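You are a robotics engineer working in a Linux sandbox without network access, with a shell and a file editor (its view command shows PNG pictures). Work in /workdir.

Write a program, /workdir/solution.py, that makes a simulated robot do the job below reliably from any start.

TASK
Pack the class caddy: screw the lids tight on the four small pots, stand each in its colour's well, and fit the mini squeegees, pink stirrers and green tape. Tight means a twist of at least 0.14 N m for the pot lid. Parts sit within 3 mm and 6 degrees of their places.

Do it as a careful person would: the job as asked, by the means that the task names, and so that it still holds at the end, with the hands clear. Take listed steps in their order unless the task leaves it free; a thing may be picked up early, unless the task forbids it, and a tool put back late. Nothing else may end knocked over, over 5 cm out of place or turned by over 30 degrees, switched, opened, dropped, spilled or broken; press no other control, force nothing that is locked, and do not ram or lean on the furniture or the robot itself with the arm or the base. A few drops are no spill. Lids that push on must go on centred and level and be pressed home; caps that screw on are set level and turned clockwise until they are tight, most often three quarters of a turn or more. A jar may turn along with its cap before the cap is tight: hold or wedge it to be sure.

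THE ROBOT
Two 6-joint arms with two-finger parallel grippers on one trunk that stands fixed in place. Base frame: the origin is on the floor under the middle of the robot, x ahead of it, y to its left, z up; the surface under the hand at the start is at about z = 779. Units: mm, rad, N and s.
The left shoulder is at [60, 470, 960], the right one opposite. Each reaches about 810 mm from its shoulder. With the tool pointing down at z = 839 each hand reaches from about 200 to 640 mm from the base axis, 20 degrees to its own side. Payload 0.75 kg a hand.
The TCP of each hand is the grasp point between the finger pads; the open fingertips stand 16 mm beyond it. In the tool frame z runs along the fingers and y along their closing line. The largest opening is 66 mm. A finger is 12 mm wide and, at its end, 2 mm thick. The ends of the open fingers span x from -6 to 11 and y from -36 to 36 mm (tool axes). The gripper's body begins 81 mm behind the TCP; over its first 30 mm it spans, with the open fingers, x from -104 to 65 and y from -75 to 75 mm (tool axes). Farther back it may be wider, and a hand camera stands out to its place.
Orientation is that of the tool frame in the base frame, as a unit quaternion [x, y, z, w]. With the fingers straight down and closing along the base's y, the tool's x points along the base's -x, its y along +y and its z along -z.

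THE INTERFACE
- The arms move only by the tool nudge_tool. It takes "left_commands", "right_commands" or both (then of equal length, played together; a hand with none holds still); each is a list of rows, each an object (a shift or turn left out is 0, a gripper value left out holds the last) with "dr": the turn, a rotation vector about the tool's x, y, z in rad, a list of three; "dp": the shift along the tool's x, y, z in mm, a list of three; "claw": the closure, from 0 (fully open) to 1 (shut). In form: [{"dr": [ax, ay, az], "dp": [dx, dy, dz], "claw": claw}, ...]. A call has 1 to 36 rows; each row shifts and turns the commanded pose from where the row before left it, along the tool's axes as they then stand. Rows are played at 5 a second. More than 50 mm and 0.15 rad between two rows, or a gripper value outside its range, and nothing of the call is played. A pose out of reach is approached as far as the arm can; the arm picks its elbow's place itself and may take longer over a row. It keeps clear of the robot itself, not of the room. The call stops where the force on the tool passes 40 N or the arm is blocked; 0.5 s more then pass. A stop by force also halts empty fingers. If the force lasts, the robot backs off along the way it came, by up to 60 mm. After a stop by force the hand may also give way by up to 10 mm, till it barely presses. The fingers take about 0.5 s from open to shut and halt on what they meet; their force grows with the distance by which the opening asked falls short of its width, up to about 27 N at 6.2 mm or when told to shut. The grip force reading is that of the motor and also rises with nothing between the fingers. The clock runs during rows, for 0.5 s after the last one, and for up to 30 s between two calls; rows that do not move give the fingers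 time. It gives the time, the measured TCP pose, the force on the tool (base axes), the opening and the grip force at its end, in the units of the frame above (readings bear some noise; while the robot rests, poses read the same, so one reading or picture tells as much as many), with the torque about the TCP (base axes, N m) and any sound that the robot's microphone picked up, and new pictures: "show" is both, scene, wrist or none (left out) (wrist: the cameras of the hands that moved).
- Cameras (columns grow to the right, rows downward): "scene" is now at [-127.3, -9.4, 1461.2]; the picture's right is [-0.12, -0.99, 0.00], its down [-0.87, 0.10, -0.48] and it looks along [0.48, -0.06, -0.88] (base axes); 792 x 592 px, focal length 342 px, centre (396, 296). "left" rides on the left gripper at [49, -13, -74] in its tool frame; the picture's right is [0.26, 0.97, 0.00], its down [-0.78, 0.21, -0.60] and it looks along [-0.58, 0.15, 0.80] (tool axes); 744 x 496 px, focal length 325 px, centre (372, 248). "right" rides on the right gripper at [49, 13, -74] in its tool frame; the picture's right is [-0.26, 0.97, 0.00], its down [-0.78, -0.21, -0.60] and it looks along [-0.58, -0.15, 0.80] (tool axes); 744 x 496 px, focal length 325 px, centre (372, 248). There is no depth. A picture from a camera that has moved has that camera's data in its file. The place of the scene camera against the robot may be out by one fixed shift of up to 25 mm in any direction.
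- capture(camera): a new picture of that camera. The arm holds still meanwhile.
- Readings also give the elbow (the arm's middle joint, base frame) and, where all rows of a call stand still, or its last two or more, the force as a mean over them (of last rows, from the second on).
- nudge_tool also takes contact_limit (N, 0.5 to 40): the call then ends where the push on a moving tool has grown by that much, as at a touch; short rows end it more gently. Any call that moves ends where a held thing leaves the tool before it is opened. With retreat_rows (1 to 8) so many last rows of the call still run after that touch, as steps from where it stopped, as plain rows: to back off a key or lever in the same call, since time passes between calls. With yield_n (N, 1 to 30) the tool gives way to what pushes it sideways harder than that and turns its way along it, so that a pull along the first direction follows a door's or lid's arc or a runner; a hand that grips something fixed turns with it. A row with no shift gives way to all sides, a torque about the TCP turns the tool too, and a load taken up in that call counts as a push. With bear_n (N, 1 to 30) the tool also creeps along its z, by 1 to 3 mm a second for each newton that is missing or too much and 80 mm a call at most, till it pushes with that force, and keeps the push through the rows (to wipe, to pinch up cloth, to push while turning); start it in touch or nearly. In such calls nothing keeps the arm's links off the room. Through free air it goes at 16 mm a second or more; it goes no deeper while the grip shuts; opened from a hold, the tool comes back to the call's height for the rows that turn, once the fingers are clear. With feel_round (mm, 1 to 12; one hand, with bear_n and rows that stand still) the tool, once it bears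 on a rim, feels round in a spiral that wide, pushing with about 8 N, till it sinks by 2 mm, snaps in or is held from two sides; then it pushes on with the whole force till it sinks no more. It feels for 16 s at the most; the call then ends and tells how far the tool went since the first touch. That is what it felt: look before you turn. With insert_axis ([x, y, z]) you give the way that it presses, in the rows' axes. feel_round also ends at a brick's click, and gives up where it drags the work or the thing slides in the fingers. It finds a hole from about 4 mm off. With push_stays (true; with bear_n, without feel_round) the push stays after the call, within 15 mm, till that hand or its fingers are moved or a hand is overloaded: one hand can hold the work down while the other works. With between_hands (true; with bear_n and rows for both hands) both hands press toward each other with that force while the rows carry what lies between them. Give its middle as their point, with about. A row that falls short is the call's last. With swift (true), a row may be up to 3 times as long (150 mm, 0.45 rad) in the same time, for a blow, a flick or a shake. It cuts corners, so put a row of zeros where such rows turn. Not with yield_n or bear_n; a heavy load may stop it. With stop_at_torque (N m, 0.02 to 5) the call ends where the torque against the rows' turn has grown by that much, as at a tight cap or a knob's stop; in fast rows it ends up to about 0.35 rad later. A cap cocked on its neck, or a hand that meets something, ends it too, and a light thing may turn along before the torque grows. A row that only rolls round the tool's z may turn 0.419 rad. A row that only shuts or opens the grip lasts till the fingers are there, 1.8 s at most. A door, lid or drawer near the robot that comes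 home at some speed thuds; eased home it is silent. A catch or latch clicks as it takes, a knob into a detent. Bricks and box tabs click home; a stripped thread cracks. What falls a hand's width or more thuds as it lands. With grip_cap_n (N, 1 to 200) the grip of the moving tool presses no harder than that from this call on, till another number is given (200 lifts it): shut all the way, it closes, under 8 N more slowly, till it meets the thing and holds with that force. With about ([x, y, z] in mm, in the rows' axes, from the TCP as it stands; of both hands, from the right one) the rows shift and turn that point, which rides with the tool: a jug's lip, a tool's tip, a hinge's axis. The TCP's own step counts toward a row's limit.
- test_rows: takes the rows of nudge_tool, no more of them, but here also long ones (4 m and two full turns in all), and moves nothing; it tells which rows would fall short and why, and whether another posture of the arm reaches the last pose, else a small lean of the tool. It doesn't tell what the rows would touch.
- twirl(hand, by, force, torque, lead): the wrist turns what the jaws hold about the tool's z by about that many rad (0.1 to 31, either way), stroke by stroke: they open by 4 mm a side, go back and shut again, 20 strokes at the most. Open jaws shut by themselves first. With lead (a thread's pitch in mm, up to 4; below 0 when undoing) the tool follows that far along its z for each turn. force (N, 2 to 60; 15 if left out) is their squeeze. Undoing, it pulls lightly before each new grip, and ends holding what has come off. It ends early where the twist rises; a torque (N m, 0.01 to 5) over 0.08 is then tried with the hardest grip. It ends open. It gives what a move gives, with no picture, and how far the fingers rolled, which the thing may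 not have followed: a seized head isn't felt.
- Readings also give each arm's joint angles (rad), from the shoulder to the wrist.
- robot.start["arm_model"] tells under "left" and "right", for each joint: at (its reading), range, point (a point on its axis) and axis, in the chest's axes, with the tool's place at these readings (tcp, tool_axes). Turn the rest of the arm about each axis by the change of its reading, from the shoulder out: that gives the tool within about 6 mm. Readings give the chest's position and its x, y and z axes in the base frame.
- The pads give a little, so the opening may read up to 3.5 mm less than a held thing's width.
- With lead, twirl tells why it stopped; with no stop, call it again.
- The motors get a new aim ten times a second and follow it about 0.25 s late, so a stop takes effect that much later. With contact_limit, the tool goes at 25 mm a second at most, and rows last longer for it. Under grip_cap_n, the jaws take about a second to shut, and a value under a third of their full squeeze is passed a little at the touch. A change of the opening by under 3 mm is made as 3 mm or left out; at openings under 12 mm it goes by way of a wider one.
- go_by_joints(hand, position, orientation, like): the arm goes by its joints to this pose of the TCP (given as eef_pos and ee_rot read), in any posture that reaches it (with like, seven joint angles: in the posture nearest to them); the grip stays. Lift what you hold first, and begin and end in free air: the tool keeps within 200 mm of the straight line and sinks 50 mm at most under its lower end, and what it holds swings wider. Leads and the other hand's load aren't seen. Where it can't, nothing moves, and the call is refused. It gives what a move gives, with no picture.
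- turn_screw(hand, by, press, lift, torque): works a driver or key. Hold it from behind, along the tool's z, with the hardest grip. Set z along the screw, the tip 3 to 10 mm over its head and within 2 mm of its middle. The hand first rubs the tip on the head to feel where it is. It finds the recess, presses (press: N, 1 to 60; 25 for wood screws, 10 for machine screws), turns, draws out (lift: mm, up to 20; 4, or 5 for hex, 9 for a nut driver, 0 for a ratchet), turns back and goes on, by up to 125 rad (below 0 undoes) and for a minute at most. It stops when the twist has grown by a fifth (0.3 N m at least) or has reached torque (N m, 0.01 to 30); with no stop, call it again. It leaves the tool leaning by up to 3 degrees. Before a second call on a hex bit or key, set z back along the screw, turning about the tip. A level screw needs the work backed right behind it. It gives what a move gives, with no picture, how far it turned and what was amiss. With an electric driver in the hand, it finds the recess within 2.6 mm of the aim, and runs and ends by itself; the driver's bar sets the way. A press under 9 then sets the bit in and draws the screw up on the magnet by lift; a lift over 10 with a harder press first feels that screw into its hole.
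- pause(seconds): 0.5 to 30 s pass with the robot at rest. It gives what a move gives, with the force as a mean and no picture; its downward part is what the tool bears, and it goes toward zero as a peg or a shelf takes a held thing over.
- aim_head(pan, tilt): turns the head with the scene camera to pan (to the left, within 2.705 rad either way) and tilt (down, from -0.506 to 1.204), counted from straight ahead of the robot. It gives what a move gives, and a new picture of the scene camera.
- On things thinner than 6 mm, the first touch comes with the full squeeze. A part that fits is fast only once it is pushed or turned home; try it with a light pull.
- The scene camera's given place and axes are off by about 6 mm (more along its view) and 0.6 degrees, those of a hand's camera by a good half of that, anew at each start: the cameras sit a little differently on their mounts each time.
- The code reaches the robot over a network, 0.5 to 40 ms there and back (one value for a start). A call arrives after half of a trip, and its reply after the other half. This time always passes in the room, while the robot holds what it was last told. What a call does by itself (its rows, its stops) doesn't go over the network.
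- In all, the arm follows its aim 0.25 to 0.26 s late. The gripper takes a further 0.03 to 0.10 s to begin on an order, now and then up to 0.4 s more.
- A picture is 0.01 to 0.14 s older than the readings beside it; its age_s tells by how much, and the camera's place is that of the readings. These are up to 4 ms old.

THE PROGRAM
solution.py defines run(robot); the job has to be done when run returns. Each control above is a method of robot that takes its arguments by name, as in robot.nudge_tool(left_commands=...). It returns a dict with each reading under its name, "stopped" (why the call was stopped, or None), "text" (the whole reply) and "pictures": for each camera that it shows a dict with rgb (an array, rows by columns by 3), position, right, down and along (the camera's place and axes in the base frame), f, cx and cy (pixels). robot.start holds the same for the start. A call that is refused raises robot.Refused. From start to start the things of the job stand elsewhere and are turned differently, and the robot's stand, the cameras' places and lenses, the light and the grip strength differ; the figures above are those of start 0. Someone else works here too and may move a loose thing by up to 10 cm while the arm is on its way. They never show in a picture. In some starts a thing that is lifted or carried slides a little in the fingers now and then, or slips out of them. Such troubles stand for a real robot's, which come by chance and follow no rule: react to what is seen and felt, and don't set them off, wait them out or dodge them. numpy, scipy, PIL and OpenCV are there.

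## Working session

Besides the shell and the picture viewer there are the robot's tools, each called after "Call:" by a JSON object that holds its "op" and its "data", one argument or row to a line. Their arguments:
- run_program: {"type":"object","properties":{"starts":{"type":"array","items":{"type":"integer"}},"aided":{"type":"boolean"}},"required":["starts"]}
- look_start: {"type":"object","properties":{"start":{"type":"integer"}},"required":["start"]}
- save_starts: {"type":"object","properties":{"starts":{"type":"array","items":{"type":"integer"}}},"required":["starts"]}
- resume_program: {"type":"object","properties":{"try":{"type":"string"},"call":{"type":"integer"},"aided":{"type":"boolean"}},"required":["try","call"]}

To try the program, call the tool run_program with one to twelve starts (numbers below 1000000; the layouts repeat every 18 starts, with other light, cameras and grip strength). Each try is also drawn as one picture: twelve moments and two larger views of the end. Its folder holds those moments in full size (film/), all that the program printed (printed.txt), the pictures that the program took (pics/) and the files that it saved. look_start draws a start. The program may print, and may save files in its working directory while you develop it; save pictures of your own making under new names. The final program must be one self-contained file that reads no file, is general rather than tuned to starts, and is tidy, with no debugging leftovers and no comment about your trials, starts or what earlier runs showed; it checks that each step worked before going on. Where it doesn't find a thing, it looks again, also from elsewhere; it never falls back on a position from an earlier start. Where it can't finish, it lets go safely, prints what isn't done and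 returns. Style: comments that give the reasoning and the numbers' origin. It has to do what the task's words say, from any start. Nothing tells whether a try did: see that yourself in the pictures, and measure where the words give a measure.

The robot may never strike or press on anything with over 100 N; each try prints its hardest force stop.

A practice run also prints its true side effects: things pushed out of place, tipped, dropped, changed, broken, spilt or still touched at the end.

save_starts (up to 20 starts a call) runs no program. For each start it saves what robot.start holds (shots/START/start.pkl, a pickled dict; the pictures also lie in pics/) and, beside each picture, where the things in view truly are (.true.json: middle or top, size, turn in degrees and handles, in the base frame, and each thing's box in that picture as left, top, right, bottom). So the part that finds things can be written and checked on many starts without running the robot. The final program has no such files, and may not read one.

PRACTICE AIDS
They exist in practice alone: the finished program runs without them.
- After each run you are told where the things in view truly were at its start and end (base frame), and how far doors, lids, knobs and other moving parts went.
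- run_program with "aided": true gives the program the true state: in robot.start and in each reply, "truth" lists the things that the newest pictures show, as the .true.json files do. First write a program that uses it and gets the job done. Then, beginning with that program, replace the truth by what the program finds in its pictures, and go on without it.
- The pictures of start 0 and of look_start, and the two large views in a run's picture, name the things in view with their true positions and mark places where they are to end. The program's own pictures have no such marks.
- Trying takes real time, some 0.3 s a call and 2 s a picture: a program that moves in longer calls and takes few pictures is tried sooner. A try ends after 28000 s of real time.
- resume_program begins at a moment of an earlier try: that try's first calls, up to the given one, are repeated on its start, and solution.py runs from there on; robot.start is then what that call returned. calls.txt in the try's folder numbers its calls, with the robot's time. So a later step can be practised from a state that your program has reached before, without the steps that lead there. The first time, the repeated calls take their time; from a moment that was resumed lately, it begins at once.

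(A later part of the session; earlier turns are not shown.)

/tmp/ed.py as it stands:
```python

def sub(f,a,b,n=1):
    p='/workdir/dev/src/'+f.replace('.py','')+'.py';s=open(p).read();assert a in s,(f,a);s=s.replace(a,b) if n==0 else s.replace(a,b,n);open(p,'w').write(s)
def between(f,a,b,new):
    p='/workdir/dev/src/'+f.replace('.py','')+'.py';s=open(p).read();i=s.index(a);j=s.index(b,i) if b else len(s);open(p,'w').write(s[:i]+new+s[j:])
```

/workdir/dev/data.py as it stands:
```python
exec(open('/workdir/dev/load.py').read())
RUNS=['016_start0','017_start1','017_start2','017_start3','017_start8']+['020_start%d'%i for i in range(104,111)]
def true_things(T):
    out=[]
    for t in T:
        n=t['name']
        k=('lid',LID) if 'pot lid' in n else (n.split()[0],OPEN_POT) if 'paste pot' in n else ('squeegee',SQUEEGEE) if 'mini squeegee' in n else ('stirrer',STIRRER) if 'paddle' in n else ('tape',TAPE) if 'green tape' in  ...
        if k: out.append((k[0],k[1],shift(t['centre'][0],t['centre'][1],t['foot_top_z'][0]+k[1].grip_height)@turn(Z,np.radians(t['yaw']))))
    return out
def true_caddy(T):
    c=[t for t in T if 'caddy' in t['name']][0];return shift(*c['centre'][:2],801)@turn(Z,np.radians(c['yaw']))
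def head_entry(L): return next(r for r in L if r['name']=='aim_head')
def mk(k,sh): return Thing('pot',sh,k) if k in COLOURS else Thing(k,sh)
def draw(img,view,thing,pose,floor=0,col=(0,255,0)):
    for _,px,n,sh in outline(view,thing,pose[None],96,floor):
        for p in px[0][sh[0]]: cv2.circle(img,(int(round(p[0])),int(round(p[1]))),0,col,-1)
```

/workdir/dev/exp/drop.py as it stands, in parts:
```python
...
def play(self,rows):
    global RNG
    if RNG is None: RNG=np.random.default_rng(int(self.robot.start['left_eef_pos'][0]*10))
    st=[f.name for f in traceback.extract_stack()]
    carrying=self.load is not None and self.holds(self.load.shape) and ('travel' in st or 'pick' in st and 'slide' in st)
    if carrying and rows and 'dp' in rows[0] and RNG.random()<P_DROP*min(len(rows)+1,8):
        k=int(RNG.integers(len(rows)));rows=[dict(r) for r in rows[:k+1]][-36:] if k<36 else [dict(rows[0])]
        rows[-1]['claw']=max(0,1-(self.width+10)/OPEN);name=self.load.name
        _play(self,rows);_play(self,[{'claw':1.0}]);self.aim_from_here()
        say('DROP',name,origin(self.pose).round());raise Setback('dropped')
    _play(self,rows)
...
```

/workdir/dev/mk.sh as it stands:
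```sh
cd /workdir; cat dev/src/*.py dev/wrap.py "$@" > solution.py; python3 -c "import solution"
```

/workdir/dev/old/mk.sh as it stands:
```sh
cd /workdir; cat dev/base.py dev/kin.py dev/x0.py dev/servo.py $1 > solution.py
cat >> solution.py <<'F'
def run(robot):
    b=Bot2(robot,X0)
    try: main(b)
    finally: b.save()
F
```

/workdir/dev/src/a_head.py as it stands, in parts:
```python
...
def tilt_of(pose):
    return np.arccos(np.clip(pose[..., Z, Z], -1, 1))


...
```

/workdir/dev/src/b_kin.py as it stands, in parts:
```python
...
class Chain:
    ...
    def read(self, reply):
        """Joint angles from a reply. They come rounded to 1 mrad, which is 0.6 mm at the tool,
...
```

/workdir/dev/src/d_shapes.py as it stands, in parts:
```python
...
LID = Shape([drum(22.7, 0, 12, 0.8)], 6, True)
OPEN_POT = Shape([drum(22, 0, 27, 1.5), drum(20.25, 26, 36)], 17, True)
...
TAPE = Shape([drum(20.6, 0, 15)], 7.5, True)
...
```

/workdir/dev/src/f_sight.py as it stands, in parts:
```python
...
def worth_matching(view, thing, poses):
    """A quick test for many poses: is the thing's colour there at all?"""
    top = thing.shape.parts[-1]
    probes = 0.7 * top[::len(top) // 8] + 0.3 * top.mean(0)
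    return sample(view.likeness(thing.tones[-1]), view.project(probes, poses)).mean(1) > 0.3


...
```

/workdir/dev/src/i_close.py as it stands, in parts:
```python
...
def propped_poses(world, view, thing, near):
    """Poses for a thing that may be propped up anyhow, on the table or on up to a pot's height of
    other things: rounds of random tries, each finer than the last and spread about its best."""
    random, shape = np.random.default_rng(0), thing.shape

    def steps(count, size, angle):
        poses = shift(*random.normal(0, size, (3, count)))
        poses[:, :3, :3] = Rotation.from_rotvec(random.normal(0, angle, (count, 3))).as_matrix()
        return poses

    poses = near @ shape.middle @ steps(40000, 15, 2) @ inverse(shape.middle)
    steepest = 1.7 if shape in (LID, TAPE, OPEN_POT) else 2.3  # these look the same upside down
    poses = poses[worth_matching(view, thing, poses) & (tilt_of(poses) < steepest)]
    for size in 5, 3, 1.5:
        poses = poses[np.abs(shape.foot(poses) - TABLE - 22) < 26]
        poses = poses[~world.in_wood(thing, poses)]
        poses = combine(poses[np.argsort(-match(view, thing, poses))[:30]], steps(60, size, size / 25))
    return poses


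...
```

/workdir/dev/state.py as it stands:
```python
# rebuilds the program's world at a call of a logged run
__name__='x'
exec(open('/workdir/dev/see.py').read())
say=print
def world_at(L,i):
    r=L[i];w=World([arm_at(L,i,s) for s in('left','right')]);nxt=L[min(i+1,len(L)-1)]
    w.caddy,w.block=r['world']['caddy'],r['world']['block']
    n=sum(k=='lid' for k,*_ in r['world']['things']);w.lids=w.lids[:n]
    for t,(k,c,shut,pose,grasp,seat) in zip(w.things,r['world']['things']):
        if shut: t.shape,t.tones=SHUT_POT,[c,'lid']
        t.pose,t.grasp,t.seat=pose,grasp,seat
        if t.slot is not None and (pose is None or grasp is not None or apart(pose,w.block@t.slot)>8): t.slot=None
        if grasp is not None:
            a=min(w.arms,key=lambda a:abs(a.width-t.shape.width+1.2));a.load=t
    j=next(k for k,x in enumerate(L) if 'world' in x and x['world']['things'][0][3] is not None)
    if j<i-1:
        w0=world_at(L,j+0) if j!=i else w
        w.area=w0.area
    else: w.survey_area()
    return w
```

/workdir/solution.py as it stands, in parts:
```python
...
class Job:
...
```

View /tmp/ov.png

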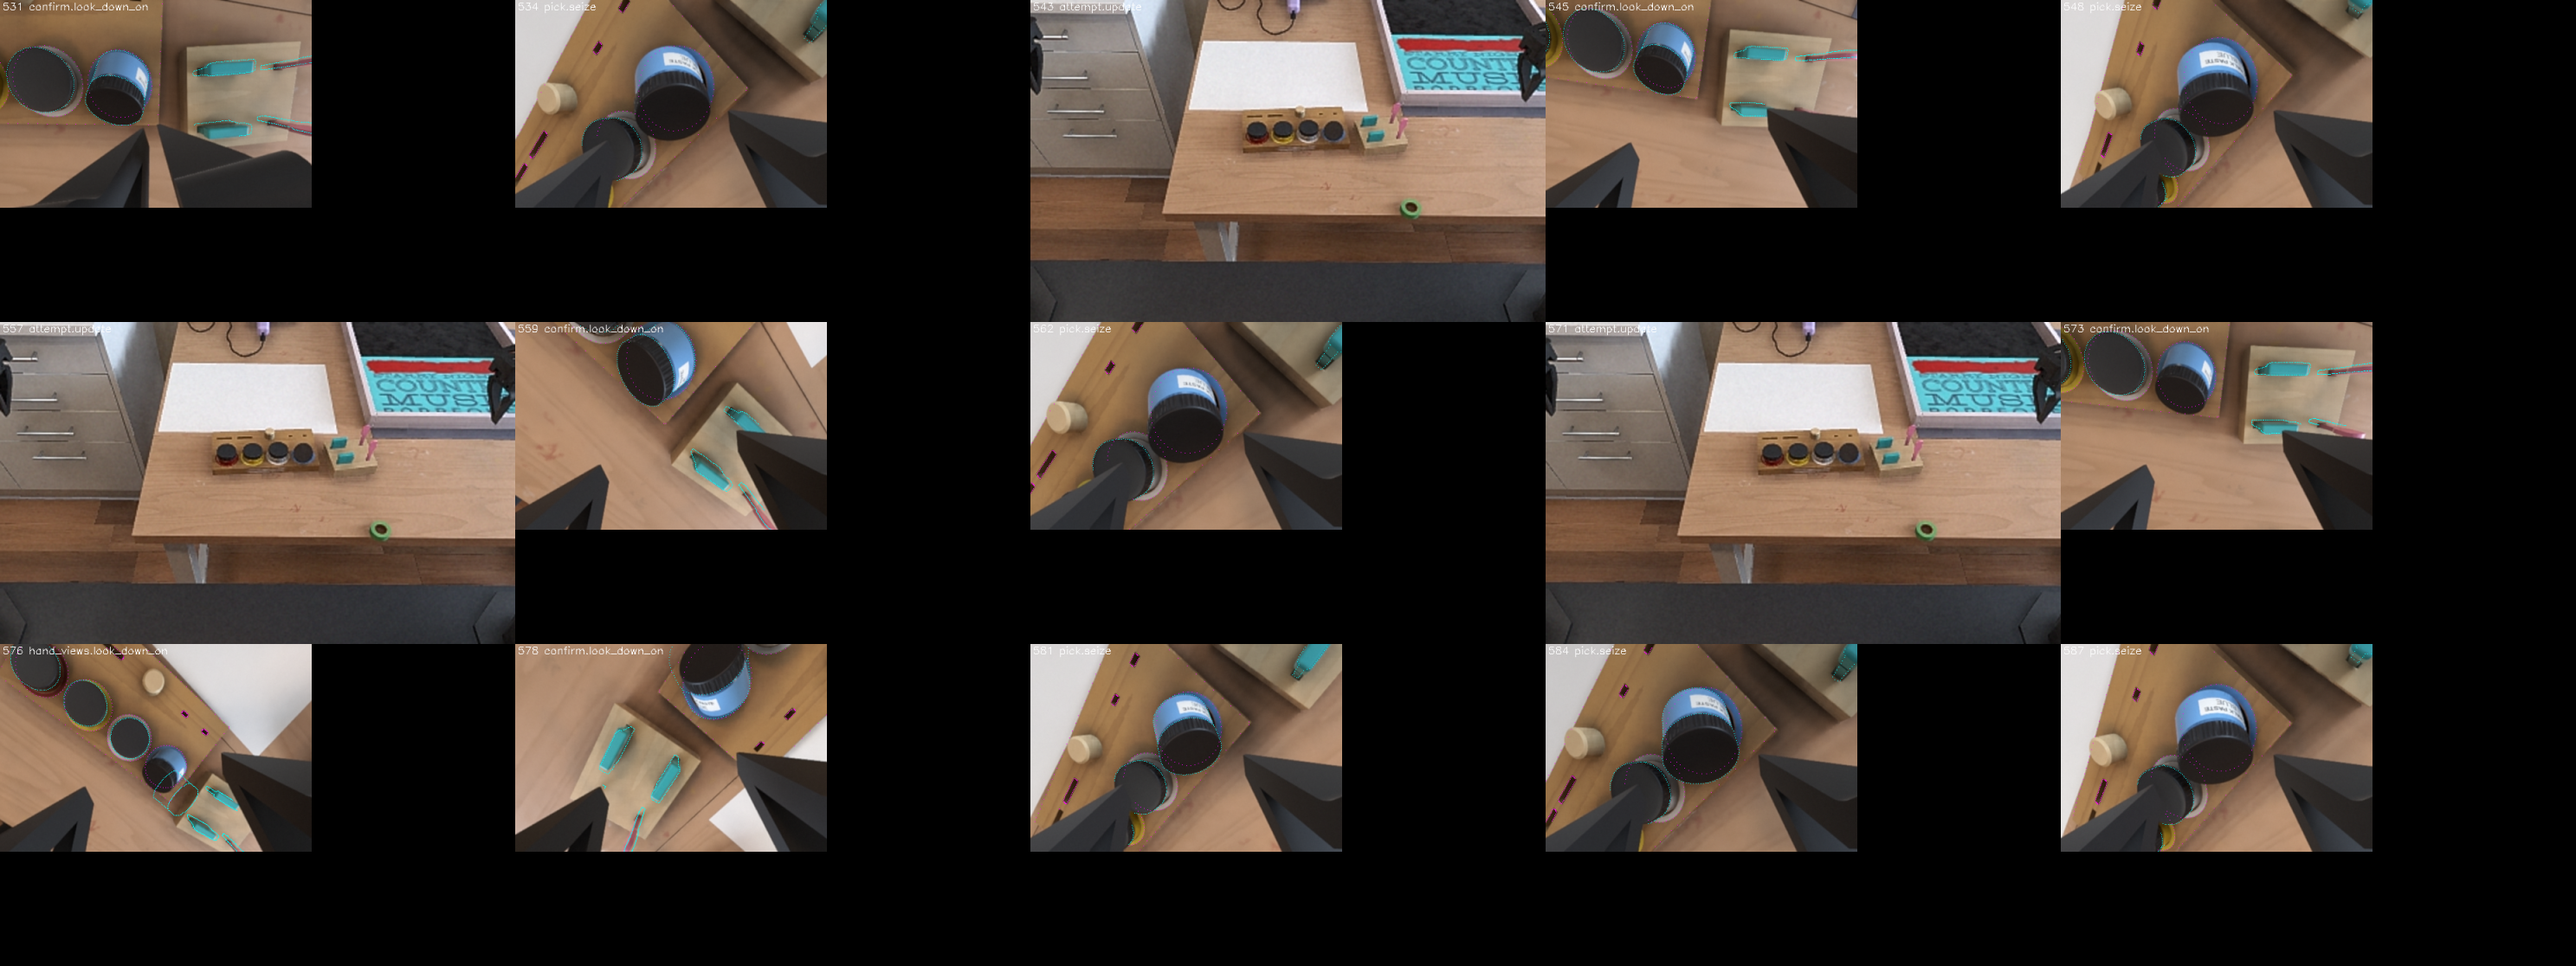

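```bash
cd /workdir; cat > /tmp/e.py <<'E'
exec(open('/tmp/ed.py').read())
sub('i_close','''    steepest = 1.7 if shape in (LID, TAPE, OPEN_POT) else 2.3  # these look the same upside down
    poses = poses[worth_matching(view, thing, poses) & (tilt_of(poses) < steepest)]
''','''    poses = np.concatenate([poses, near @ steps(200, 2, 0.05)])  # it may well be as it was last seen
    # A round thing's outline is much the same upside down.
    poses = poses[worth_matching(view, thing, poses) & (tilt_of(poses) < (1.7 if shape.is_round else 2.3))]
''')
E
python3 /tmp/e.py; sh dev/mk.sh; (python3 /tmp/t5.py a > /tmp/o0 2>&1 &  python3 /tmp/t5.py b > /tmp/o1 2>&1; wait); cat /tmp/o0 /tmp/o1 | grep ^057 | cut -c1-220; cat /tmp/prop.py | head -30
```

```text
057_start1 694 [496.18 -84.91 823.6 ] 0.77 seat False change [-2.78 -8.75 15.1   0.56 -0.65  1.5 ] 1s
057_start1 697 [495.98 -83.48 821.07] 0.76 seat False change [-0.1  -1.35 12.25  0.41 -0.85  1.96] 0s
057_start1 708 [496.17 -84.88 823.49] 0.76 seat False change [-1.59 -8.85 14.99  0.57  0.67 -1.77] 0s
057_start1 711 [496.08 -84.65 822.89] 0.77 seat False change [-1.61 -0.91 14.05  0.3  -0.95  2.25] 0s
057_start1 722 [496.26 -84.52 824.23] 0.77 seat False change [-3.42 -8.59 15.73  0.55 -0.65  1.5 ] 0s
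057_start1 733 [496.09 -84.66 822.9 ] 0.77 seat False change [ -0.22 -12.2   14.4    0.59  -0.58   1.31] 0s
057_start1 759 [495.86 -85.03 823.08] 0.76 seat False change [ 0.21 -5.93 14.58  0.4   0.89 -2.27] 0s
057_start1 763 [496.23 -84.66 822.5 ] 0.77 seat False change [ 0.87 -0.56 13.62  0.71  0.39 -0.81] 0s
057_start9 974 [462.72 -79.03 798.8 ] 0.7 seat False change [10.72 -7.03 13.8   0.14 -0.68 -0.08] 1s
057_start9 978 [462.69 -78.78 798.71] 0.68 seat False change [-0.32 -0.01 -0.28 -0.02  0.    0.  ] 1s
057_start9 981 [462.78 -78.88 798.19] 0.68 seat False change [-0.22 -0.22 -0.49 -0.02 -0.01 -0.  ] 1s
057_start9 984 [461.63 -79.53 793.21] 0.91 seat False change [-4.15 -0.04 -3.15  0.04 -0.23  0.01] 1s
057_start9 1012 [462.53 -78.6  798.46] 0.68 seat False change [ 0.17  0.05  0.06  0.   -0.   -0.  ] 1s
057_start7 531 [ 511.22 -122.24  825.83] 0.87 seat False change [-3.33 -7.81  6.83  0.84 -0.21 -0.05] 1s
057_start7 534 [ 510.69 -122.43  823.97] 0.84 seat False change [ 0.05 -1.83 -0.9  -0.02  0.01  0.  ] 2s
057_start7 545 [ 510.84 -122.25  825.65] 0.86 seat False change [-3.34 -8.19  6.65  0.41  1.21 -2.76] 2s
057_start7 548 [ 510.86 -122.64  823.72] 0.85 seat False change [-0.01 -1.81 -1.61 -0.02  0.01  0.  ] 2s
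057_start7 559 [ 510.84 -122.11  824.71] 0.85 seat False change [-3.48 -8.18  5.71  0.81  0.5  -1.55] 1s
057_start7 562 [ 510.59 -122.48  824.16] 0.85 seat False change [-0.46  0.81 -0.5   0.01 -0.   -0.  ] 2s
057_start7 581 [ 510.73 -122.76  823.95] 0.85 seat False change [  2.62 -19.3  -24.78   0.08   0.09  -0.  ] 2s
057_start7 584 [ 510.65 -122.64  823.68] 0.84 seat False change [-0.04 -0.32 -0.15 -0.    0.    0.  ] 2s
057_start7 587 [ 510.84 -122.71  823.67] 0.85 seat False change [-0.02  0.14 -0.15 -0.    0.    0.  ] 2s
057_start7 916 [ 514.83 -126.12  825.41] 0.64 seat False change [ 1.28 -0.49 -0.97 -0.02 -0.01 -0.  ] 3s
exec(open('/workdir/dev/data.py').read())
def say(*a): print(*a)
true=np.array([531,-242,798.]);TP=shift(*true)@turn(Z,np.radians(-10))@turn(X,0.80)
for n in (378,381,384,400,412):
    f=glob.glob('/workdir/runs/055_start333/pics/%s_*.png'%n)[0];j=json.load(open(f[:-4]+'.json'));j['rgb']=cv2.imread(f)[...,::-1].copy()
    v=View(j,camera_reading(j));t=Thing('black',LID)
    fit=best_fit(v,t,combine(grid((-24,24),(-24,24),2),shift(z=np.arange(-15,16,5.)))@TP,[10,10,3,.03,.03,.03])
    v.camera=shift(*(true-origin(fit.pose)))@v.camera;print(n,true-origin(fit.pose),round(fit.support,2))
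    w=World([]);w.caddy=shift(529,34,801)@turn(Z,-np.pi/2);w.block=shift(570,-176,808)@turn(Z,np.radians(-100))
    t=w.lids[0];t.pose=TP;t.tumbled=True
    try: sight(w,v,t);print('    room %.1f'%w.room(t,t.pose),t.pose[:3,Z],'true',TP[:3,Z])
    except Setback as e: print('   ',e)
```

```bash
cd /workdir; sed 's/carrying=self.load is not None and/carrying=self.load is not None and self.load.shape.is_round and/' dev/exp/drop.py > dev/exp/drop2.py; cat >> dev/exp/drop2.py <<'E'
_steps=Job.open_steps
Job.open_steps=lambda self:[s for s in _steps(self) if 'squeegee' not in s[0] and 'stirrer' not in s[0]]
E
sh dev/mk.sh dev/exp/drop2.py; tail -16 solution.py | cut -c1-150
```

```text
_play=Arm.play
RNG=None;P_DROP=0.02
def play(self,rows):
    global RNG
    if RNG is None: RNG=np.random.default_rng(int(self.robot.start['left_eef_pos'][0]*10))
    st=[f.name for f in traceback.extract_stack()]
    carrying=self.load is not None and self.load.shape.is_round and self.holds(self.load.shape) and ('travel' in st or 'pick' in st and 'slide' in st)
    if carrying and rows and 'dp' in rows[0] and RNG.random()<P_DROP*min(len(rows)+1,8):
        k=int(RNG.integers(len(rows)));rows=[dict(r) for r in rows[:k+1]][-36:] if k<36 else [dict(rows[0])]
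        rows[-1]['claw']=max(0,1-(self.width+10)/OPEN);name=self.load.name
        _play(self,rows);_play(self,[{'claw':1.0}]);self.aim_from_here()
        say('DROP',name,origin(self.pose).round());raise Setback('dropped')
    _play(self,rows)
Arm.play=play
_steps=Job.open_steps
Job.open_steps=lambda self:[s for s in _steps(self) if 'squeegee' not in s[0] and 'stirrer' not in s[0]]
```

Call:
{"op": "run_program", "data": {
  "starts": [0,5,6,7,8,9,11,12,14,17],
  "aided": true
}}

```text
start 0: the program ran to its end; ended at 1225 s after 748 calls; force stops 0; side effects: none; picture: runs/058_start0/film.png
truly, at the start (base frame, mm): class caddy middle [438.0, 44.0, 800.0], turned -97.0 degrees; red paste pot middle [280.0, 167.0, 797.0], turned 171.0 degrees; yellow paste pot middle [415.0, 285.0, 797.0], turned -96.0 degrees; white paste pot middle [312.0, 288.0, 797.0], turned -155.0 degrees; blue paste pot middle [489.0, 253.0, 797.0], turned -1.0 degrees; mini squeegee middle [400.0, -193.0, 810.0], turned -100.0 degrees; paddle stirrer middle [390.0, -249.0, 826.0], turned -100.0 degrees; mini squeegee middle [449.0, -202.0, 810.0], turned -100.0 degrees; paddle stirrer middle [439.0, -258.0, 826.0], turned -100.0 degrees; green tape roll middle [266.0, -225.0, 786.0], turned -122.0 degrees; pot lid middle [281.0, 90.0, 785.0], turned -164.0 degrees; pot lid middle [219.0, -5.0, 785.0], turned -126.0 degrees; pot lid middle [235.0, 234.0, 785.0], turned 173.0 degrees; pot lid middle [279.0, -95.0, 785.0], turned -61.0 degrees; drying block middle [421.0, -221.0, 793.0], turned -100.0 degrees; backing sheet middle [672.0, 110.0, 779.0], its own corners [[522.0, 340.0, 779.0], [522.0, -120.0, 779.0], [822.0, -120.0, 779.0], [822.0, 340.0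, 779.0]], 100% lying open
truly, at the end (base frame, mm): class caddy middle [438.0, 44.0, 800.0], turned -96.0 degrees; red paste pot middle [421.0, 136.0, 804.0], turned -49.0 degrees; yellow paste pot middle [414.0, 77.0, 804.0], turned -157.0 degrees; white paste pot middle [407.0, 17.0, 804.0], turned -12.0 degrees; blue paste pot middle [400.0, -42.0, 804.0], turned 74.0 degrees; mini squeegee middle [400.0, -193.0, 810.0], turned -100.0 degrees; paddle stirrer middle [390.0, -249.0, 826.0], turned -100.0 degrees; mini squeegee middle [449.0, -202.0, 810.0], turned -100.0 degrees; paddle stirrer middle [439.0, -258.0, 826.0], turned -100.0 degrees; green tape roll middle [474.0, 25.0, 808.0], turned 83.0 degrees; pot lid middle [414.0, 77.0, 819.0], turned -120.0 degrees; pot lid middle [421.0, 136.0, 819.0], turned 39.0 degrees; pot lid middle [407.0, 17.0, 819.0], turned 13.0 degrees; pot lid middle [400.0, -42.0, 819.0], turned -175.0 degrees; drying block middle [421.0, -221.0, 793.0], turned -100.0 degrees; screen transfer middle [703.0, -450.0, 789.0], its own corners [[556.0, -221.0, 789.0], [556.0, -678.0, 789.0], [850.0, -678.0, 789.0], [850.0, -221.0, 789.0]], 99% lying open
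setbacks 11 not done 0

start 5: the program ran to its end; ended at 975 s after 618 calls; force stops 0; side effects: kit lid2 on the floor; picture: runs/058_start5/film.png
truly, at the start (base frame, mm): class caddy middle [426.0, 33.0, 800.0], turned -86.0 degrees; red paste pot middle [250.0, 214.0, 797.0], turned 46.0 degrees; yellow paste pot middle [443.0, 212.0, 797.0], turned -74.0 degrees; white paste pot middle [444.0, 290.0, 797.0], turned -117.0 degrees; blue paste pot middle [362.0, 224.0, 797.0], turned -128.0 degrees; mini squeegee middle [409.0, -151.0, 810.0], turned -86.0 degrees; paddle stirrer middle [413.0, -208.0, 826.0], turned -86.0 degrees; mini squeegee middle [459.0, -148.0, 810.0], turned -86.0 degrees; paddle stirrer middle [463.0, -205.0, 826.0], turned -86.0 degrees; green tape roll middle [313.0, -201.0, 786.0], turned 175.0 degrees; pot lid middle [275.0, 127.0, 785.0], turned -1.0 degrees; pot lid middle [247.0, 50.0, 785.0], turned 98.0 degrees; pot lid middle [305.0, -28.0, 785.0], turned -135.0 degrees; pot lid middle [266.0, -123.0, 785.0], turned -77.0 degrees; drying block middle [436.0, -174.0, 793.0], turned -86.0 degrees; backing sheet middle [672.0, 110.0, 779.0], its own corners [[522.0, 340.0, 779.0], [522.0, -120.0, 779.0], [822.0, -120.0, 779.0], [822.0, 340.0, 779.0]], 100% lying open
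truly, at the end (base frame, mm): class caddy middle [426.0, 33.0, 800.0], turned -86.0 degrees; red paste pot middle [392.0, 121.0, 804.0], turned 55.0 degrees; yellow paste pot middle [396.0, 62.0, 804.0], turned 3.0 degrees; white paste pot middle [401.0, 1.0, 804.0], turned 4.0 degrees; blue paste pot middle [363.0, 222.0, 797.0], turned -126.0 degrees; mini squeegee middle [409.0, -151.0, 810.0], turned -86.0 degrees; paddle stirrer middle [413.0, -208.0, 826.0], turned -86.0 degrees; mini squeegee middle [459.0, -148.0, 810.0], turned -86.0 degrees; paddle stirrer middle [463.0, -205.0, 826.0], turned -86.0 degrees; green tape roll middle [465.0, 20.0, 808.0], turned -154.0 degrees; pot lid middle [392.0, 121.0, 819.0], turned 90.0 degrees; pot lid middle [396.0, 62.0, 819.0], turned -130.0 degrees; pot lid middle [401.0, 1.0, 819.0], turned 114.0 degrees; drying block middle [436.0, -174.0, 793.0], turned -86.0 degrees; screen transfer middle [703.0, -450.0, 789.0], its own corners [[556.0, -222.0, 789.0], [556.0, -679.0, 789.0], [850.0, -679.0, 789.0], [850.0, -222.0, 789.0]], 99% lying open
setbacks 14 not done 1

start 6: the program ran to its end; ended at 787 s after 547 calls; force stops 0; side effects: none; picture: runs/058_start6/film.png
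truly, at the start (base frame, mm): class caddy middle [543.0, 43.0, 800.0], turned -86.0 degrees; red paste pot middle [343.0, 225.0, 797.0], turned -37.0 degrees; yellow paste pot middle [585.0, 254.0, 797.0], turned 177.0 degrees; white paste pot middle [408.0, 135.0, 797.0], turned -52.0 degrees; blue paste pot middle [432.0, 244.0, 797.0], turned 72.0 degrees; mini squeegee middle [480.0, -143.0, 810.0], turned -79.0 degrees; paddle stirrer middle [492.0, -199.0, 826.0], turned -79.0 degrees; mini squeegee middle [529.0, -134.0, 810.0], turned -79.0 degrees; paddle stirrer middle [541.0, -189.0, 826.0], turned -79.0 degrees; green tape roll middle [414.0, -107.0, 786.0], turned 89.0 degrees; pot lid middle [339.0, -87.0, 785.0], turned 31.0 degrees; pot lid middle [412.0, 60.0, 785.0], turned -100.0 degrees; pot lid middle [415.0, -40.0, 785.0], turned -108.0 degrees; pot lid middle [396.0, -222.0, 785.0], turned 76.0 degrees; drying block middle [510.0, -162.0, 793.0], turned -79.0 degrees
truly, at the end (base frame, mm): class caddy middle [519.0, 84.0, 800.0], turned -85.0 degrees; red paste pot middle [483.0, 171.0, 804.0], turned 78.0 degrees; yellow paste pot middle [488.0, 112.0, 804.0], turned -26.0 degrees; white paste pot middle [495.0, 52.0, 804.0], turned 1.0 degrees; blue paste pot middle [500.0, -9.0, 804.0], turned 169.0 degrees; mini squeegee middle [480.0, -143.0, 810.0], turned -79.0 degrees; paddle stirrer middle [492.0, -199.0, 826.0], turned -79.0 degrees; mini squeegee middle [529.0, -134.0, 810.0], turned -79.0 degrees; paddle stirrer middle [541.0, -189.0, 826.0], turned -79.0 degrees; green tape roll middle [557.0, 72.0, 808.0], turned 95.0 degrees; pot lid middle [488.0, 112.0, 819.0], turned -73.0 degrees; pot lid middle [483.0, 171.0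, 819.0], turned 19.0 degrees; pot lid middle [495.0, 52.0, 819.0], turned 27.0 degrees; pot lid middle [500.0, -9.0, 819.0], turned -165.0 degrees; drying block middle [510.0, -162.0, 793.0], turned -79.0 degrees
setbacks 3 not done 0

start 7: the program ran to its end; ended at 1021 s after 630 calls; force stops 0; side effects: none; picture: runs/058_start7/film.png
truly, at the start (base frame, mm): class caddy middle [546.0, -30.0, 800.0], turned -86.0 degrees; red paste pot middle [425.0, 93.0, 797.0], turned -73.0 degrees; yellow paste pot middle [357.0, 167.0, 797.0], turned -89.0 degrees; white paste pot middle [424.0, 202.0, 797.0], turned 164.0 degrees; blue paste pot middle [527.0, 167.0, 797.0], turned -111.0 degrees; mini squeegee middle [494.0, -213.0, 810.0], turned -81.0 degrees; paddle stirrer middle [503.0, -270.0, 826.0], turned -81.0 degrees; mini squeegee middle [544.0, -205.0, 810.0], turned -81.0 degrees; paddle stirrer middle [553.0, -262.0, 826.0], turned -81.0 degrees; green tape roll middle [321.0, -270.0, 786.0], turned 159.0 degrees; pot lid middle [391.0, -10.0, 785.0], turned 180.0 degrees; pot lid middle [398.0, -97.0, 785.0], turned -96.0 degrees; pot lid middle [422.0, -187.0, 785.0], turned 159.0 degrees; pot lid middle [473.0, -443.0, 785.0], turned 80.0 degrees; drying block middle [523.0, -233.0, 793.0], turned -81.0 degrees
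truly, at the end (base frame, mm): class caddy middle [546.0, -28.0, 800.0], turned -86.0 degrees; red paste pot middle [512.0, 59.0, 804.0], turned 89.0 degrees; yellow paste pot middle [516.0, 0.0, 804.0], turned 159.0 degrees; white paste pot middle [520.0, -60.0, 804.0], turned -117.0 degrees; blue paste pot middle [525.0, -121.0, 804.0], turned 4.0 degrees; mini squeegee middle [494.0, -213.0, 810.0], turned -81.0 degrees; paddle stirrer middle [503.0, -270.0, 826.0], turned -81.0 degrees; mini squeegee middle [544.0, -205.0, 810.0], turned -81.0 degrees; paddle stirrer middle [553.0, -262.0, 826.0], turned -81.0 degrees; green tape roll middle [585.0, -42.0, 808.0], turned -95.0 degrees; pot lid middle [512.0, 59.0, 819.0], turned 34.0 degrees; pot lid middle [516.0, 0.0, 819.0], turned -97.0 degrees; pot lid middle [520.0, -60.0, 819.0], turned 82.0 degrees; pot lid middle [525.0, -121.0, 819.0], turned 126.0 degrees; drying block middle [523.0, -233.0, 793.0], turned -81.0 degrees
setbacks 6 not done 0

start 8: the program ran to its end; ended at 814 s after 526 calls; force stops 0; side effects: none; picture: runs/058_start8/film.png
truly, at the start (base frame, mm): class caddy middle [588.0, -19.0, 800.0], turned -84.0 degrees; red paste pot middle [408.0, 183.0, 797.0], turned 51.0 degrees; yellow paste pot middle [636.0, 166.0, 797.0], turned 82.0 degrees; white paste pot middle [486.0, 184.0, 797.0], turned 55.0 degrees; blue paste pot middle [414.0, 87.0, 797.0], turned 78.0 degrees; mini squeegee middle [515.0, -245.0, 810.0], turned -79.0 degrees; paddle stirrer middle [526.0, -301.0, 826.0], turned -79.0 degrees; mini squeegee middle [564.0, -235.0, 810.0], turned -79.0 degrees; paddle stirrer middle [575.0, -291.0, 826.0], turned -79.0 degrees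; green tape roll middle [654.0, -254.0, 787.0], turned 169.0 degrees; pot lid middle [562.0, 230.0, 785.0], turned 111.0 degrees; pot lid middle [435.0, 9.0, 785.0], turned -93.0 degrees; pot lid middle [491.0, -376.0, 785.0], turned -143.0 degrees; pot lid middle [437.0, -136.0, 785.0], turned -115.0 degrees; drying block middle [544.0, -264.0, 793.0], turned -79.0 degrees
truly, at the end (base frame, mm): class caddy middle [555.0, -27.0, 800.0], turned -85.0 degrees; red paste pot middle [519.0, 59.0, 804.0], turned -119.0 degrees; yellow paste pot middle [525.0, 1.0, 804.0], turned 33.0 degrees; white paste pot middle [529.0, -60.0, 804.0], turned 13.0 degrees; blue paste pot middle [536.0, -119.0, 804.0], turned -156.0 degrees; mini squeegee middle [515.0, -245.0, 810.0], turned -79.0 degrees; paddle stirrer middle [526.0, -301.0, 826.0], turned -79.0 degrees; mini squeegee middle [564.0, -235.0, 810.0], turned -79.0 degrees; paddle stirrer middle [575.0, -291.0, 826.0], turned -79.0 degrees; green tape roll middle [594.0, -39.0, 808.0], turned 29.0 degrees; pot lid middle [519.0, 59.0, 819.0], turned -56.0 degrees; pot lid middle [529.0, -60.0, 819.0], turned -63.0 degrees; pot lid middle [525.0, 1.0, 819.0], turned -56.0 degrees; pot lid middle [536.0, -119.0, 819.0], turned 129.0 degrees; drying block middle [544.0, -264.0, 793.0], turned -79.0 degrees
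setbacks 3 not done 0

start 9: the program ran to its end; ended at 1413 s after 853 calls; force stops 0; side effects: none; picture: runs/058_start9/film.png
truly, at the start (base frame, mm): class caddy middle [548.0, 31.0, 800.0], turned -91.0 degrees; red paste pot middle [403.0, 175.0, 797.0], turned 177.0 degrees; yellow paste pot middle [503.0, 228.0, 797.0], turned 4.0 degrees; white paste pot middle [418.0, 253.0, 797.0], turned -50.0 degrees; blue paste pot middle [601.0, 219.0, 797.0], turned 52.0 degrees; mini squeegee middle [550.0, -148.0, 810.0], turned -100.0 degrees; paddle stirrer middle [540.0, -204.0, 826.0], turned -100.0 degrees; mini squeegee middle [599.0, -156.0, 810.0], turned -100.0 degrees; paddle stirrer middle [589.0, -212.0, 826.0], turned -100.0 degrees; green tape roll middle [493.0, -371.0, 786.0], turned -127.0 degrees; pot lid middle [413.0, 87.0, 785.0], turned -106.0 degrees; pot lid middle [432.0, -14.0, 785.0], turned -166.0 degrees; pot lid middle [568.0, -365.0, 785.0], turned -169.0 degrees; pot lid middle [440.0, -159.0, 785.0], turned -104.0 degrees; drying block middle [570.0, -175.0, 793.0], turned -100.0 degrees
truly, at the end (base frame, mm): class caddy middle [534.0, 37.0, 800.0], turned -90.0 degrees; red paste pot middle [507.0, 126.0, 804.0], turned -48.0 degrees; yellow paste pot middle [507.0, 67.0, 804.0], turned -56.0 degrees; white paste pot middle [507.0, 7.0, 804.0], turned -15.0 degrees; blue paste pot middle [506.0, -53.0, 804.0], turned 66.0 degrees; mini squeegee middle [550.0, -148.0, 810.0], turned -100.0 degrees; paddle stirrer middle [540.0, -204.0, 826.0], turned -100.0 degrees; mini squeegee middle [599.0, -156.0, 810.0], turned -100.0 degrees; paddle stirrer middle [589.0, -212.0, 826.0],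 turned -100.0 degrees; green tape roll middle [572.0, 20.0, 808.0], turned 130.0 degrees; pot lid middle [507.0, 126.0, 819.0], turned 68.0 degrees; pot lid middle [506.0, -53.0, 819.0], turned -126.0 degrees; pot lid middle [507.0, 7.0, 819.0], turned 65.0 degrees; pot lid middle [507.0, 67.0, 819.0], turned -132.0 degrees; drying block middle [570.0, -175.0, 793.0], turned -100.0 degrees
setbacks 11 not done 0

start 11: the program ran to its end; ended at 1303 s after 764 calls; force stops 0; side effects: kit lid2 on the floor; picture: runs/058_start11/film.png
truly, at the start (base frame, mm): class caddy middle [508.0, -56.0, 800.0], turned -89.0 degrees; red paste pot middle [387.0, 106.0, 797.0], turned -45.0 degrees; yellow paste pot middle [334.0, 179.0, 797.0], turned 7.0 degrees; white paste pot middle [574.0, 158.0, 797.0], turned -138.0 degrees; blue paste pot middle [501.0, 131.0, 797.0], turned -98.0 degrees; mini squeegee middle [475.0, -245.0, 810.0], turned -87.0 degrees; paddle stirrer middle [478.0, -302.0, 826.0], turned -87.0 degrees; mini squeegee middle [525.0, -242.0, 810.0], turned -87.0 degrees; paddle stirrer middle [528.0, -299.0, 826.0], turned -87.0 degrees; green tape roll middle [407.0, -264.0, 786.0], turned 94.0 degrees; pot lid middle [435.0, 200.0, 785.0], turned 89.0 degrees; pot lid middle [403.0, 7.0, 785.0], turned 91.0 degrees; pot lid middle [388.0, -93.0, 785.0], turned -70.0 degrees; pot lid middle [448.0, -401.0, 785.0], turned -50.0 degrees; drying block middle [501.0, -267.0, 793.0], turned -87.0 degrees
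truly, at the end (base frame, mm): class caddy middle [509.0, -56.0, 800.0], turned -88.0 degrees; red paste pot middle [479.0, 33.0, 804.0], turned 39.0 degrees; yellow paste pot middle [481.0, -27.0, 804.0], turned 137.0 degrees; white paste pot middle [482.0, -87.0, 804.0], turned 3.0 degrees; blue paste pot middle [501.0, 131.0, 797.0], turned -98.0 degrees; mini squeegee middle [475.0, -245.0, 810.0], turned -87.0 degrees; paddle stirrer middle [478.0, -302.0, 826.0], turned -87.0 degrees; mini squeegee middle [525.0, -242.0, 810.0], turned -87.0 degrees; paddle stirrer middle [528.0, -299.0, 826.0], turned -87.0 degrees; green tape roll middle [548.0, -71.0, 808.0], turned 141.0 degrees; pot lid middle [479.0, 33.0, 819.0], turned -82.0 degrees; pot lid middle [481.0, -27.0, 819.0], turned 53.0 degrees; pot lid middle [636.0, 769.0, 6.0], turned -175.0 degrees; pot lid middle [482.0, -87.0, 819.0], turned 155.0 degrees; drying block middle [501.0, -267.0, 793.0], turned -87.0 degrees
setbacks 15 not done 1

start 12: the program ran to its end; ended at 921 s after 632 calls; force stops 0; side effects: none; picture: runs/058_start12/film.png
truly, at the start (base frame, mm): class caddy middle [489.0, -127.0, 800.0], turned -83.0 degrees; red paste pot middle [366.0, 144.0, 797.0], turned 43.0 degrees; yellow paste pot middle [538.0, 63.0, 797.0], turned 13.0 degrees; white paste pot middle [303.0, 53.0, 797.0], turned -28.0 degrees; blue paste pot middle [392.0, 60.0, 797.0], turned -62.0 degrees; mini squeegee middle [462.0, -330.0, 810.0], turned -88.0 degrees; paddle stirrer middle [464.0, -387.0, 826.0], turned -88.0 degrees; mini squeegee middle [512.0, -328.0, 810.0], turned -88.0 degrees; paddle stirrer middle [514.0, -385.0, 826.0], turned -88.0 degrees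; green tape roll middle [352.0, -407.0, 786.0], turned -163.0 degrees; pot lid middle [362.0, -85.0, 785.0], turned 1.0 degrees; pot lid middle [289.0, -73.0, 785.0], turned -9.0 degrees; pot lid middle [359.0, -169.0, 785.0], turned -63.0 degrees; pot lid middle [319.0, -285.0, 785.0], turned -107.0 degrees; drying block middle [488.0, -353.0, 793.0], turned -88.0 degrees; backing sheet middle [722.0, -40.0, 779.0], its own corners [[572.0, 190.0, 779.0], [572.0, -270.0, 779.0], [872.0, -270.0, 779.0], [872.0, 190.0, 779.0]], 100% lying open
truly, at the end (base frame, mm): class caddy middle [489.0, -127.0, 800.0], turned -83.0 degrees; red paste pot middle [451.0, -41.0, 804.0], turned 85.0 degrees; yellow paste pot middle [458.0, -100.0, 804.0], turned 36.0 degrees; white paste pot middle [465.0, -159.0, 804.0], turned 97.0 degrees; blue paste pot middle [472.0, -219.0, 804.0], turned 37.0 degrees; mini squeegee middle [462.0, -330.0, 810.0], turned -88.0 degrees; paddle stirrer middle [464.0, -387.0, 826.0], turned -88.0 degrees; mini squeegee middle [512.0, -328.0, 810.0], turned -88.0 degrees; paddle stirrer middle [514.0, -385.0, 826.0], turned -88.0 degrees; green tape roll middle [528.0, -138.0, 808.0], turned -52.0 degrees; pot lid middle [458.0, -100.0, 819.0], turned 31.0 degrees; pot lid middle [451.0, -41.0, 819.0], turned -9.0 degrees; pot lid middle [465.0, -159.0, 819.0], turned 124.0 degrees; pot lid middle [472.0, -219.0, 819.0], turned 167.0 degrees; drying block middle [488.0, -353.0, 793.0], turned -88.0 degrees
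setbacks 7 not done 0

start 14: the program ran to its end; ended at 2473 s after 1191 calls; force stops 0; side effects: kit pot red on the floor; kit lid0 on the floor; kit lid3 on the floor; picture: runs/058_start14/film.png
truly, at the start (base frame, mm): class caddy middle [470.0, -17.0, 800.0], turned -96.0 degrees; red paste pot middle [425.0, 160.0, 797.0], turned -110.0 degrees; yellow paste pot middle [570.0, 244.0, 797.0], turned -107.0 degrees; white paste pot middle [410.0, 246.0, 797.0], turned 159.0 degrees; blue paste pot middle [565.0, 166.0, 797.0], turned -52.0 degrees; mini squeegee middle [509.0, -194.0, 810.0], turned -96.0 degrees; paddle stirrer middle [503.0, -250.0, 826.0], turned -96.0 degrees; mini squeegee middle [559.0, -199.0, 810.0], turned -96.0 degrees; paddle stirrer middle [553.0, -256.0, 826.0], turned -96.0 degrees; green tape roll middle [459.0, -348.0, 786.0], turned -153.0 degrees; pot lid middle [328.0, 78.0, 785.0], turned -56.0 degrees; pot lid middle [348.0, 169.0, 785.0], turned -135.0 degrees; pot lid middle [402.0, -198.0, 785.0], turned -129.0 degrees; pot lid middle [346.0, -4.0, 785.0], turned -82.0 degrees; drying block middle [532.0, -220.0, 793.0], turned -96.0 degrees
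truly, at the end (base frame, mm): class caddy middle [471.0, -16.0, 800.0], turned -96.0 degrees; yellow paste pot middle [447.0, 16.0, 804.0], turned -39.0 degrees; white paste pot middle [411.0, 246.0, 797.0], turned 159.0 degrees; blue paste pot middle [434.0, -103.0, 804.0], turned 38.0 degrees; mini squeegee middle [509.0, -194.0, 810.0], turned -96.0 degrees; paddle stirrer middle [503.0, -250.0, 826.0], turned -96.0 degrees; mini squeegee middle [559.0, -199.0, 810.0], turned -96.0 degrees; paddle stirrer middle [553.0, -256.0, 826.0], turned -96.0 degrees; green tape roll middle [507.0, -36.0, 808.0], turned 125.0 degrees; pot lid middle [447.0, 16.0, 819.0], turned 15.0 degrees; pot lid middle [434.0, -103.0, 819.0], turned 129.0 degrees; pot lid middle [271.0, 349.0, 6.0], turned 3.0 degrees; drying block middle [532.0, -220.0, 793.0], turned -96.0 degrees
setbacks 22 not done 2

start 17: the program ran to its end; ended at 1638 s after 898 calls; force stops 0; side effects: none; picture: runs/058_start17/film.png
truly, at the start (base frame, mm): class caddy middle [520.0, 21.0, 800.0], turned -92.0 degrees; red paste pot middle [427.0, 199.0, 797.0], turned -115.0 degrees; yellow paste pot middle [411.0, 269.0, 797.0], turned 97.0 degrees; white paste pot middle [558.0, 289.0, 797.0], turned 140.0 degrees; blue paste pot middle [591.0, 192.0, 797.0], turned 87.0 degrees; mini squeegee middle [471.0, -199.0, 810.0], turned -88.0 degrees; paddle stirrer middle [473.0, -256.0, 826.0], turned -88.0 degrees; mini squeegee middle [521.0, -197.0, 810.0], turned -88.0 degrees; paddle stirrer middle [523.0, -254.0, 826.0], turned -88.0 degrees; green tape roll middle [358.0, -304.0, 786.0], turned 122.0 degrees; pot lid middle [338.0, 171.0, 785.0], turned 105.0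 degrees; pot lid middle [322.0, 278.0, 785.0], turned -67.0 degrees; pot lid middle [363.0, -48.0, 785.0], turned -76.0 degrees; pot lid middle [379.0, 71.0, 785.0], turned 151.0 degrees; drying block middle [497.0, -222.0, 793.0], turned -88.0 degrees
truly, at the end (base frame, mm): class caddy middle [488.0, 26.0, 800.0], turned -91.0 degrees; red paste pot middle [462.0, 116.0, 804.0], turned 87.0 degrees; yellow paste pot middle [461.0, 56.0, 804.0], turned 118.0 degrees; white paste pot middle [461.0, -4.0, 804.0], turned 32.0 degrees; blue paste pot middle [553.0, 222.0, 797.0], turned 102.0 degrees; mini squeegee middle [471.0, -199.0, 810.0], turned -88.0 degrees; paddle stirrer middle [473.0, -256.0, 826.0], turned -88.0 degrees; mini squeegee middle [521.0, -197.0, 810.0], turned -88.0 degrees; paddle stirrer middle [523.0, -254.0, 826.0], turned -88.0 degrees; green tape roll middle [526.0, 10.0, 808.0], turned 15.0 degrees; pot lid middle [461.0, 56.0, 819.0], turned 133.0 degrees; pot lid middle [461.0, -4.0, 819.0], turned 178.0 degrees; pot lid middle [531.0, 241.0, 802.0], turned 55.0 degrees; pot lid middle [462.0, 116.0, 819.0], turned 36.0 degrees; drying block middle [497.0, -222.0, 793.0], turned -88.0 degrees
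setbacks 18 not done 1
```

```bash
cd /workdir; python3 dev/drops.py '058_*' | cut -c1-170; grep -H 'Not done' runs/058_*/notes.txt
```

```text
== 058_start0
112 DROP red pot from [254 133 907] [put_down, travel] -> (([270, 129, 797]), 0)
154 DROP yellow pot from [411  74 926] [tighten, travel] -> (([425, 106, 819]), 0)
176 DROP yellow pot from [424 102 877] [tighten, travel] -> (([415, 108, 819]), 0)
310 DROP lid from [460 278 864] [set_lid, travel] -> (([427, 296, 785]), 180)
349 DROP lid from [304  50 836] [put_down, travel] -> (([310,  52, 785]), 180)
408 DROP lid from [476 267 866] [set_lid, travel] -> (([428, 321, 785]), 180)
429 DROP lid from [428 320 817] [pick, slide] -> (([428, 322, 785]), 180)
452 DROP lid from [442 305 854] [set_lid, travel] -> (([439, 309, 785]), 180)
570 DROP lid from [355 258 866] [turn_over, travel] -> (([352, 256, 785]), 180)
595 DROP lid from [457 282 905] [turn_over, travel] -> (([464, 276, 802]), 120)
653 DROP lid from [302  49 808] [put_down, travel] -> (([304,  54, 785]), 0)
== 058_start11
141 DROP lid from [315 220 864] [set_lid, travel] -> (([314, 220, 785]), 0)
216 DROP white pot from [573 160 823] [pick, slide] -> (([586, 150, 797]), 0)
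275 DROP lid from [371 149 861] [set_lid, travel] -> (([419, 146, 785]), 180)
298 DROP lid from [343 159 867] [set_lid, travel] -> (([430, 201, 812]), 0)
     [312 the lid is not where it was seen [set_lid,bring,pick,seize,sight]
     [458 no grip takes the lid to its place [set_lid,bring,__init__,best_route]
     [487 no lid is in sight [set_lid,easiest]
          x 4
     [712 the lid is not where it was seen [set_lid,bring,pick,seize,sight]
     [723 no grip takes the lid to its place [set_lid,easiest,easiest,__init__,best_r
== 058_start12
150 DROP lid from [324 -59 818] [put_down, travel] -> (([354, -75, 785]), 0)
238 DROP lid from [354   1 847] [put_down, travel] -> (([361, -13, 785]), 0)
260 DROP lid from [359 -11 867] [set_lid, travel] -> (([383, -11, 785]), 0)
282 DROP lid from [374  -1 870] [set_lid, travel] -> (([378,  -2, 785]), 0)
309 DROP lid from [304  55 841] [set_lid, travel] -> (([284,  56, 816]), 0)
422 DROP lid from [354   1 814] [pick, slide] -> (([353,   0, 785]), 0)
525 DROP yellow pot from [307 -51 861] [aim, travel] -> (([306, -53, 797]), 0)
== 058_start14
80 DROP lid from [421 158 863] [set_lid, travel] -> (([397, 199, 785]), 180)
121 DROP red pot from [398  50 934] [tighten, travel] -> (([354,  59, 800]), 180)
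148 DROP lid from [329 189 867] [set_lid, travel] -> (([330, 207, 791]), 163)
     [168 the lid is not where it was seen [set_lid,bring,pick,seize,sight]
     [197 the left hand stopped short of the lid [set_lid,bring,pick,seize]
224 DROP lid from [530 268 863] [set_lid, travel] -> (([487, 257, 785]), 180)
383 DROP lid from [370 260 862] [set_lid, travel] -> (([365, 259, 785]), 180)
414 DROP lid from [269 343 847] [set_lid, travel] -> (([271, 349,   6]), 180)
     [450 the lid is not where it was seen [set_lid,bring,pick,seize,sight]
          x 2
     [515 the left arm has no free way [set_lid,travel]
522 DROP lid from [ 404  317 1026] [park, travel] -> (([509, 252, 812]), 0)
     [851 the red pot is not in sight []
          x 5
     [1029 the lid is not where it was seen [set_lid,bring,pick,seize,sight]
     [1062 no grip takes the lid to its place [set_lid,easiest,easiest,__init__,best_r
     [1098 the lid is not where it was seen [set_lid,bring,pick,seize,sight]
== 058_start17
109 DROP red pot from [423 166 948] [tighten, travel] -> (([414, 188, 797]), 0)
170 DROP lid from [381 277 862] [set_lid, travel] -> (([320, 279, 785]), 0)
194 DROP lid from [387 301 864] [set_lid, travel] -> (([359, 321, 785]), 180)
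335 DROP lid from [427 244 819] [put_down, travel] -> (([427, 249, 785]), 0)
     [416 the blue pot is not in the left hand [prepare,put_down,sight_load,check_hold]
458 DROP lid from [521 256 847] [set_lid, travel] -> (([531, 241, 802]), 62)
     [489 no lid is in sight [set_lid,easiest]
          x 3
592 DROP red pot from [332  75 856] [aim, travel] -> (([327,  79, 797]), 0)
639 DROP red pot from [398  93 876] [aim, travel] -> (([375,  74, 797]), 0)
  REAL slip  call 735 s
     [735 the held thing left the tool; the commanded pose is now the  [run,peck_home,goes_in,aim,travel,follow
     [794 the tape is not where it was seen [__init__,fetch,bring,pick,seize,sight]
     [839 no grip takes the lid to its place [set_lid,easiest,easiest,__init__,best_r
== 058_start5
219 DROP lid from [435 301 869] [set_lid, travel] -> (([277, 304, 812]), 0)
     [344 no lid is in sight [set_lid,easiest]
     [370 no grip takes the lid to its place [set_lid,easiest,easiest,__init__,best_r
          x 4
424 DROP red pot from [324 252 883] [aim, travel] -> (([335, 258, 801]), 87)
467 DROP yellow pot from [261 195 888] [aim, travel] -> (([254, 198, 797]), 0)
487 DROP yellow pot from [259 191 886] [aim, travel] -> (([254, 192, 797]), 0)
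     [570 no grip takes the lid to its place [set_lid,easiest,easiest,__init__,best_r
== 058_start6
299 DROP lid from [368 -45 834] [put_down, travel] -> (([370, -69, 785]), 0)
336 DROP lid from [357 -25 867] [set_lid, travel] -> (([350, -28, 785]), 0)
  REAL slip  call 375 s
     [375 the held thing left the tool; the commanded pose is now the  [tighten,travel,follow,send,play,play]
== 058_start7
     [69 the lid is not where it was seen [set_lid,bring,pick,seize,sight]
110 DROP red pot from [416  68 886] [tighten, travel] -> (([436,  96, 797]), 0)
169 DROP lid from [ 510 -332  930] [put_down, travel] -> (([ 510, -323,  785]), 180)
345 DROP lid from [331 -22 842] [put_down, travel] -> (([330, -18, 785]), 180)
486 DROP red pot from [515  57 865] [aim, travel] -> (([509,  60, 810]), 15)
     [503 the red pot is not where it was seen [__init__,fetch,bring,pick,seize,sight]
== 058_start8
164 DROP yellow pot from [438 -69 844] [put_down, travel] -> (([432, -42, 797]), 0)
364 DROP blue pot from [439  67 889] [put_down, travel] -> (([448,  80, 797]), 0)
488 DROP tape from [ 427 -344  906] [aim, travel] -> (([ 429, -349,  786]), 0)
== 058_start9
170 DROP lid from [472 207 868] [set_lid, travel] -> (([476, 207, 801]), 121)
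350 DROP white pot from [424 250 925] [tighten, travel] -> (([419, 253, 797]), 0)
440 DROP blue pot from [605 214 844] [put_down, travel] -> (([601, 219, 797]), 0)
     [487 no grip takes the lid to its place [set_lid,easiest,easiest,__init__,best_r
          x 2
     [524 no lid is in sight [set_lid,easiest]
     [535 no grip takes the lid to its place [set_lid,easiest,easiest,__init__,best_r
582 DROP yellow pot from [513 198 903] [aim, travel] -> (([517, 263, 801]), 89)
601 DROP yellow pot from [528 281 827] [pick, slide] -> (([523, 272, 801]), 89)
705 DROP lid from [472  84 880] [put_down, travel] -> (([506,  67, 819]), 0)
730 DROP lid from [469 -75 894] [put_down, travel] -> (([462, -51, 800]), 50)
runs/058_start11/notes.txt:Not done: shut the blue pot for packing
runs/058_start14/notes.txt:Not done: shut the red pot for packing
runs/058_start14/notes.txt:Not done: shut the white pot for packing
runs/058_start17/notes.txt:Not done: shut the blue pot for packing
runs/058_start5/notes.txt:Not done: shut the blue pot for packing
```

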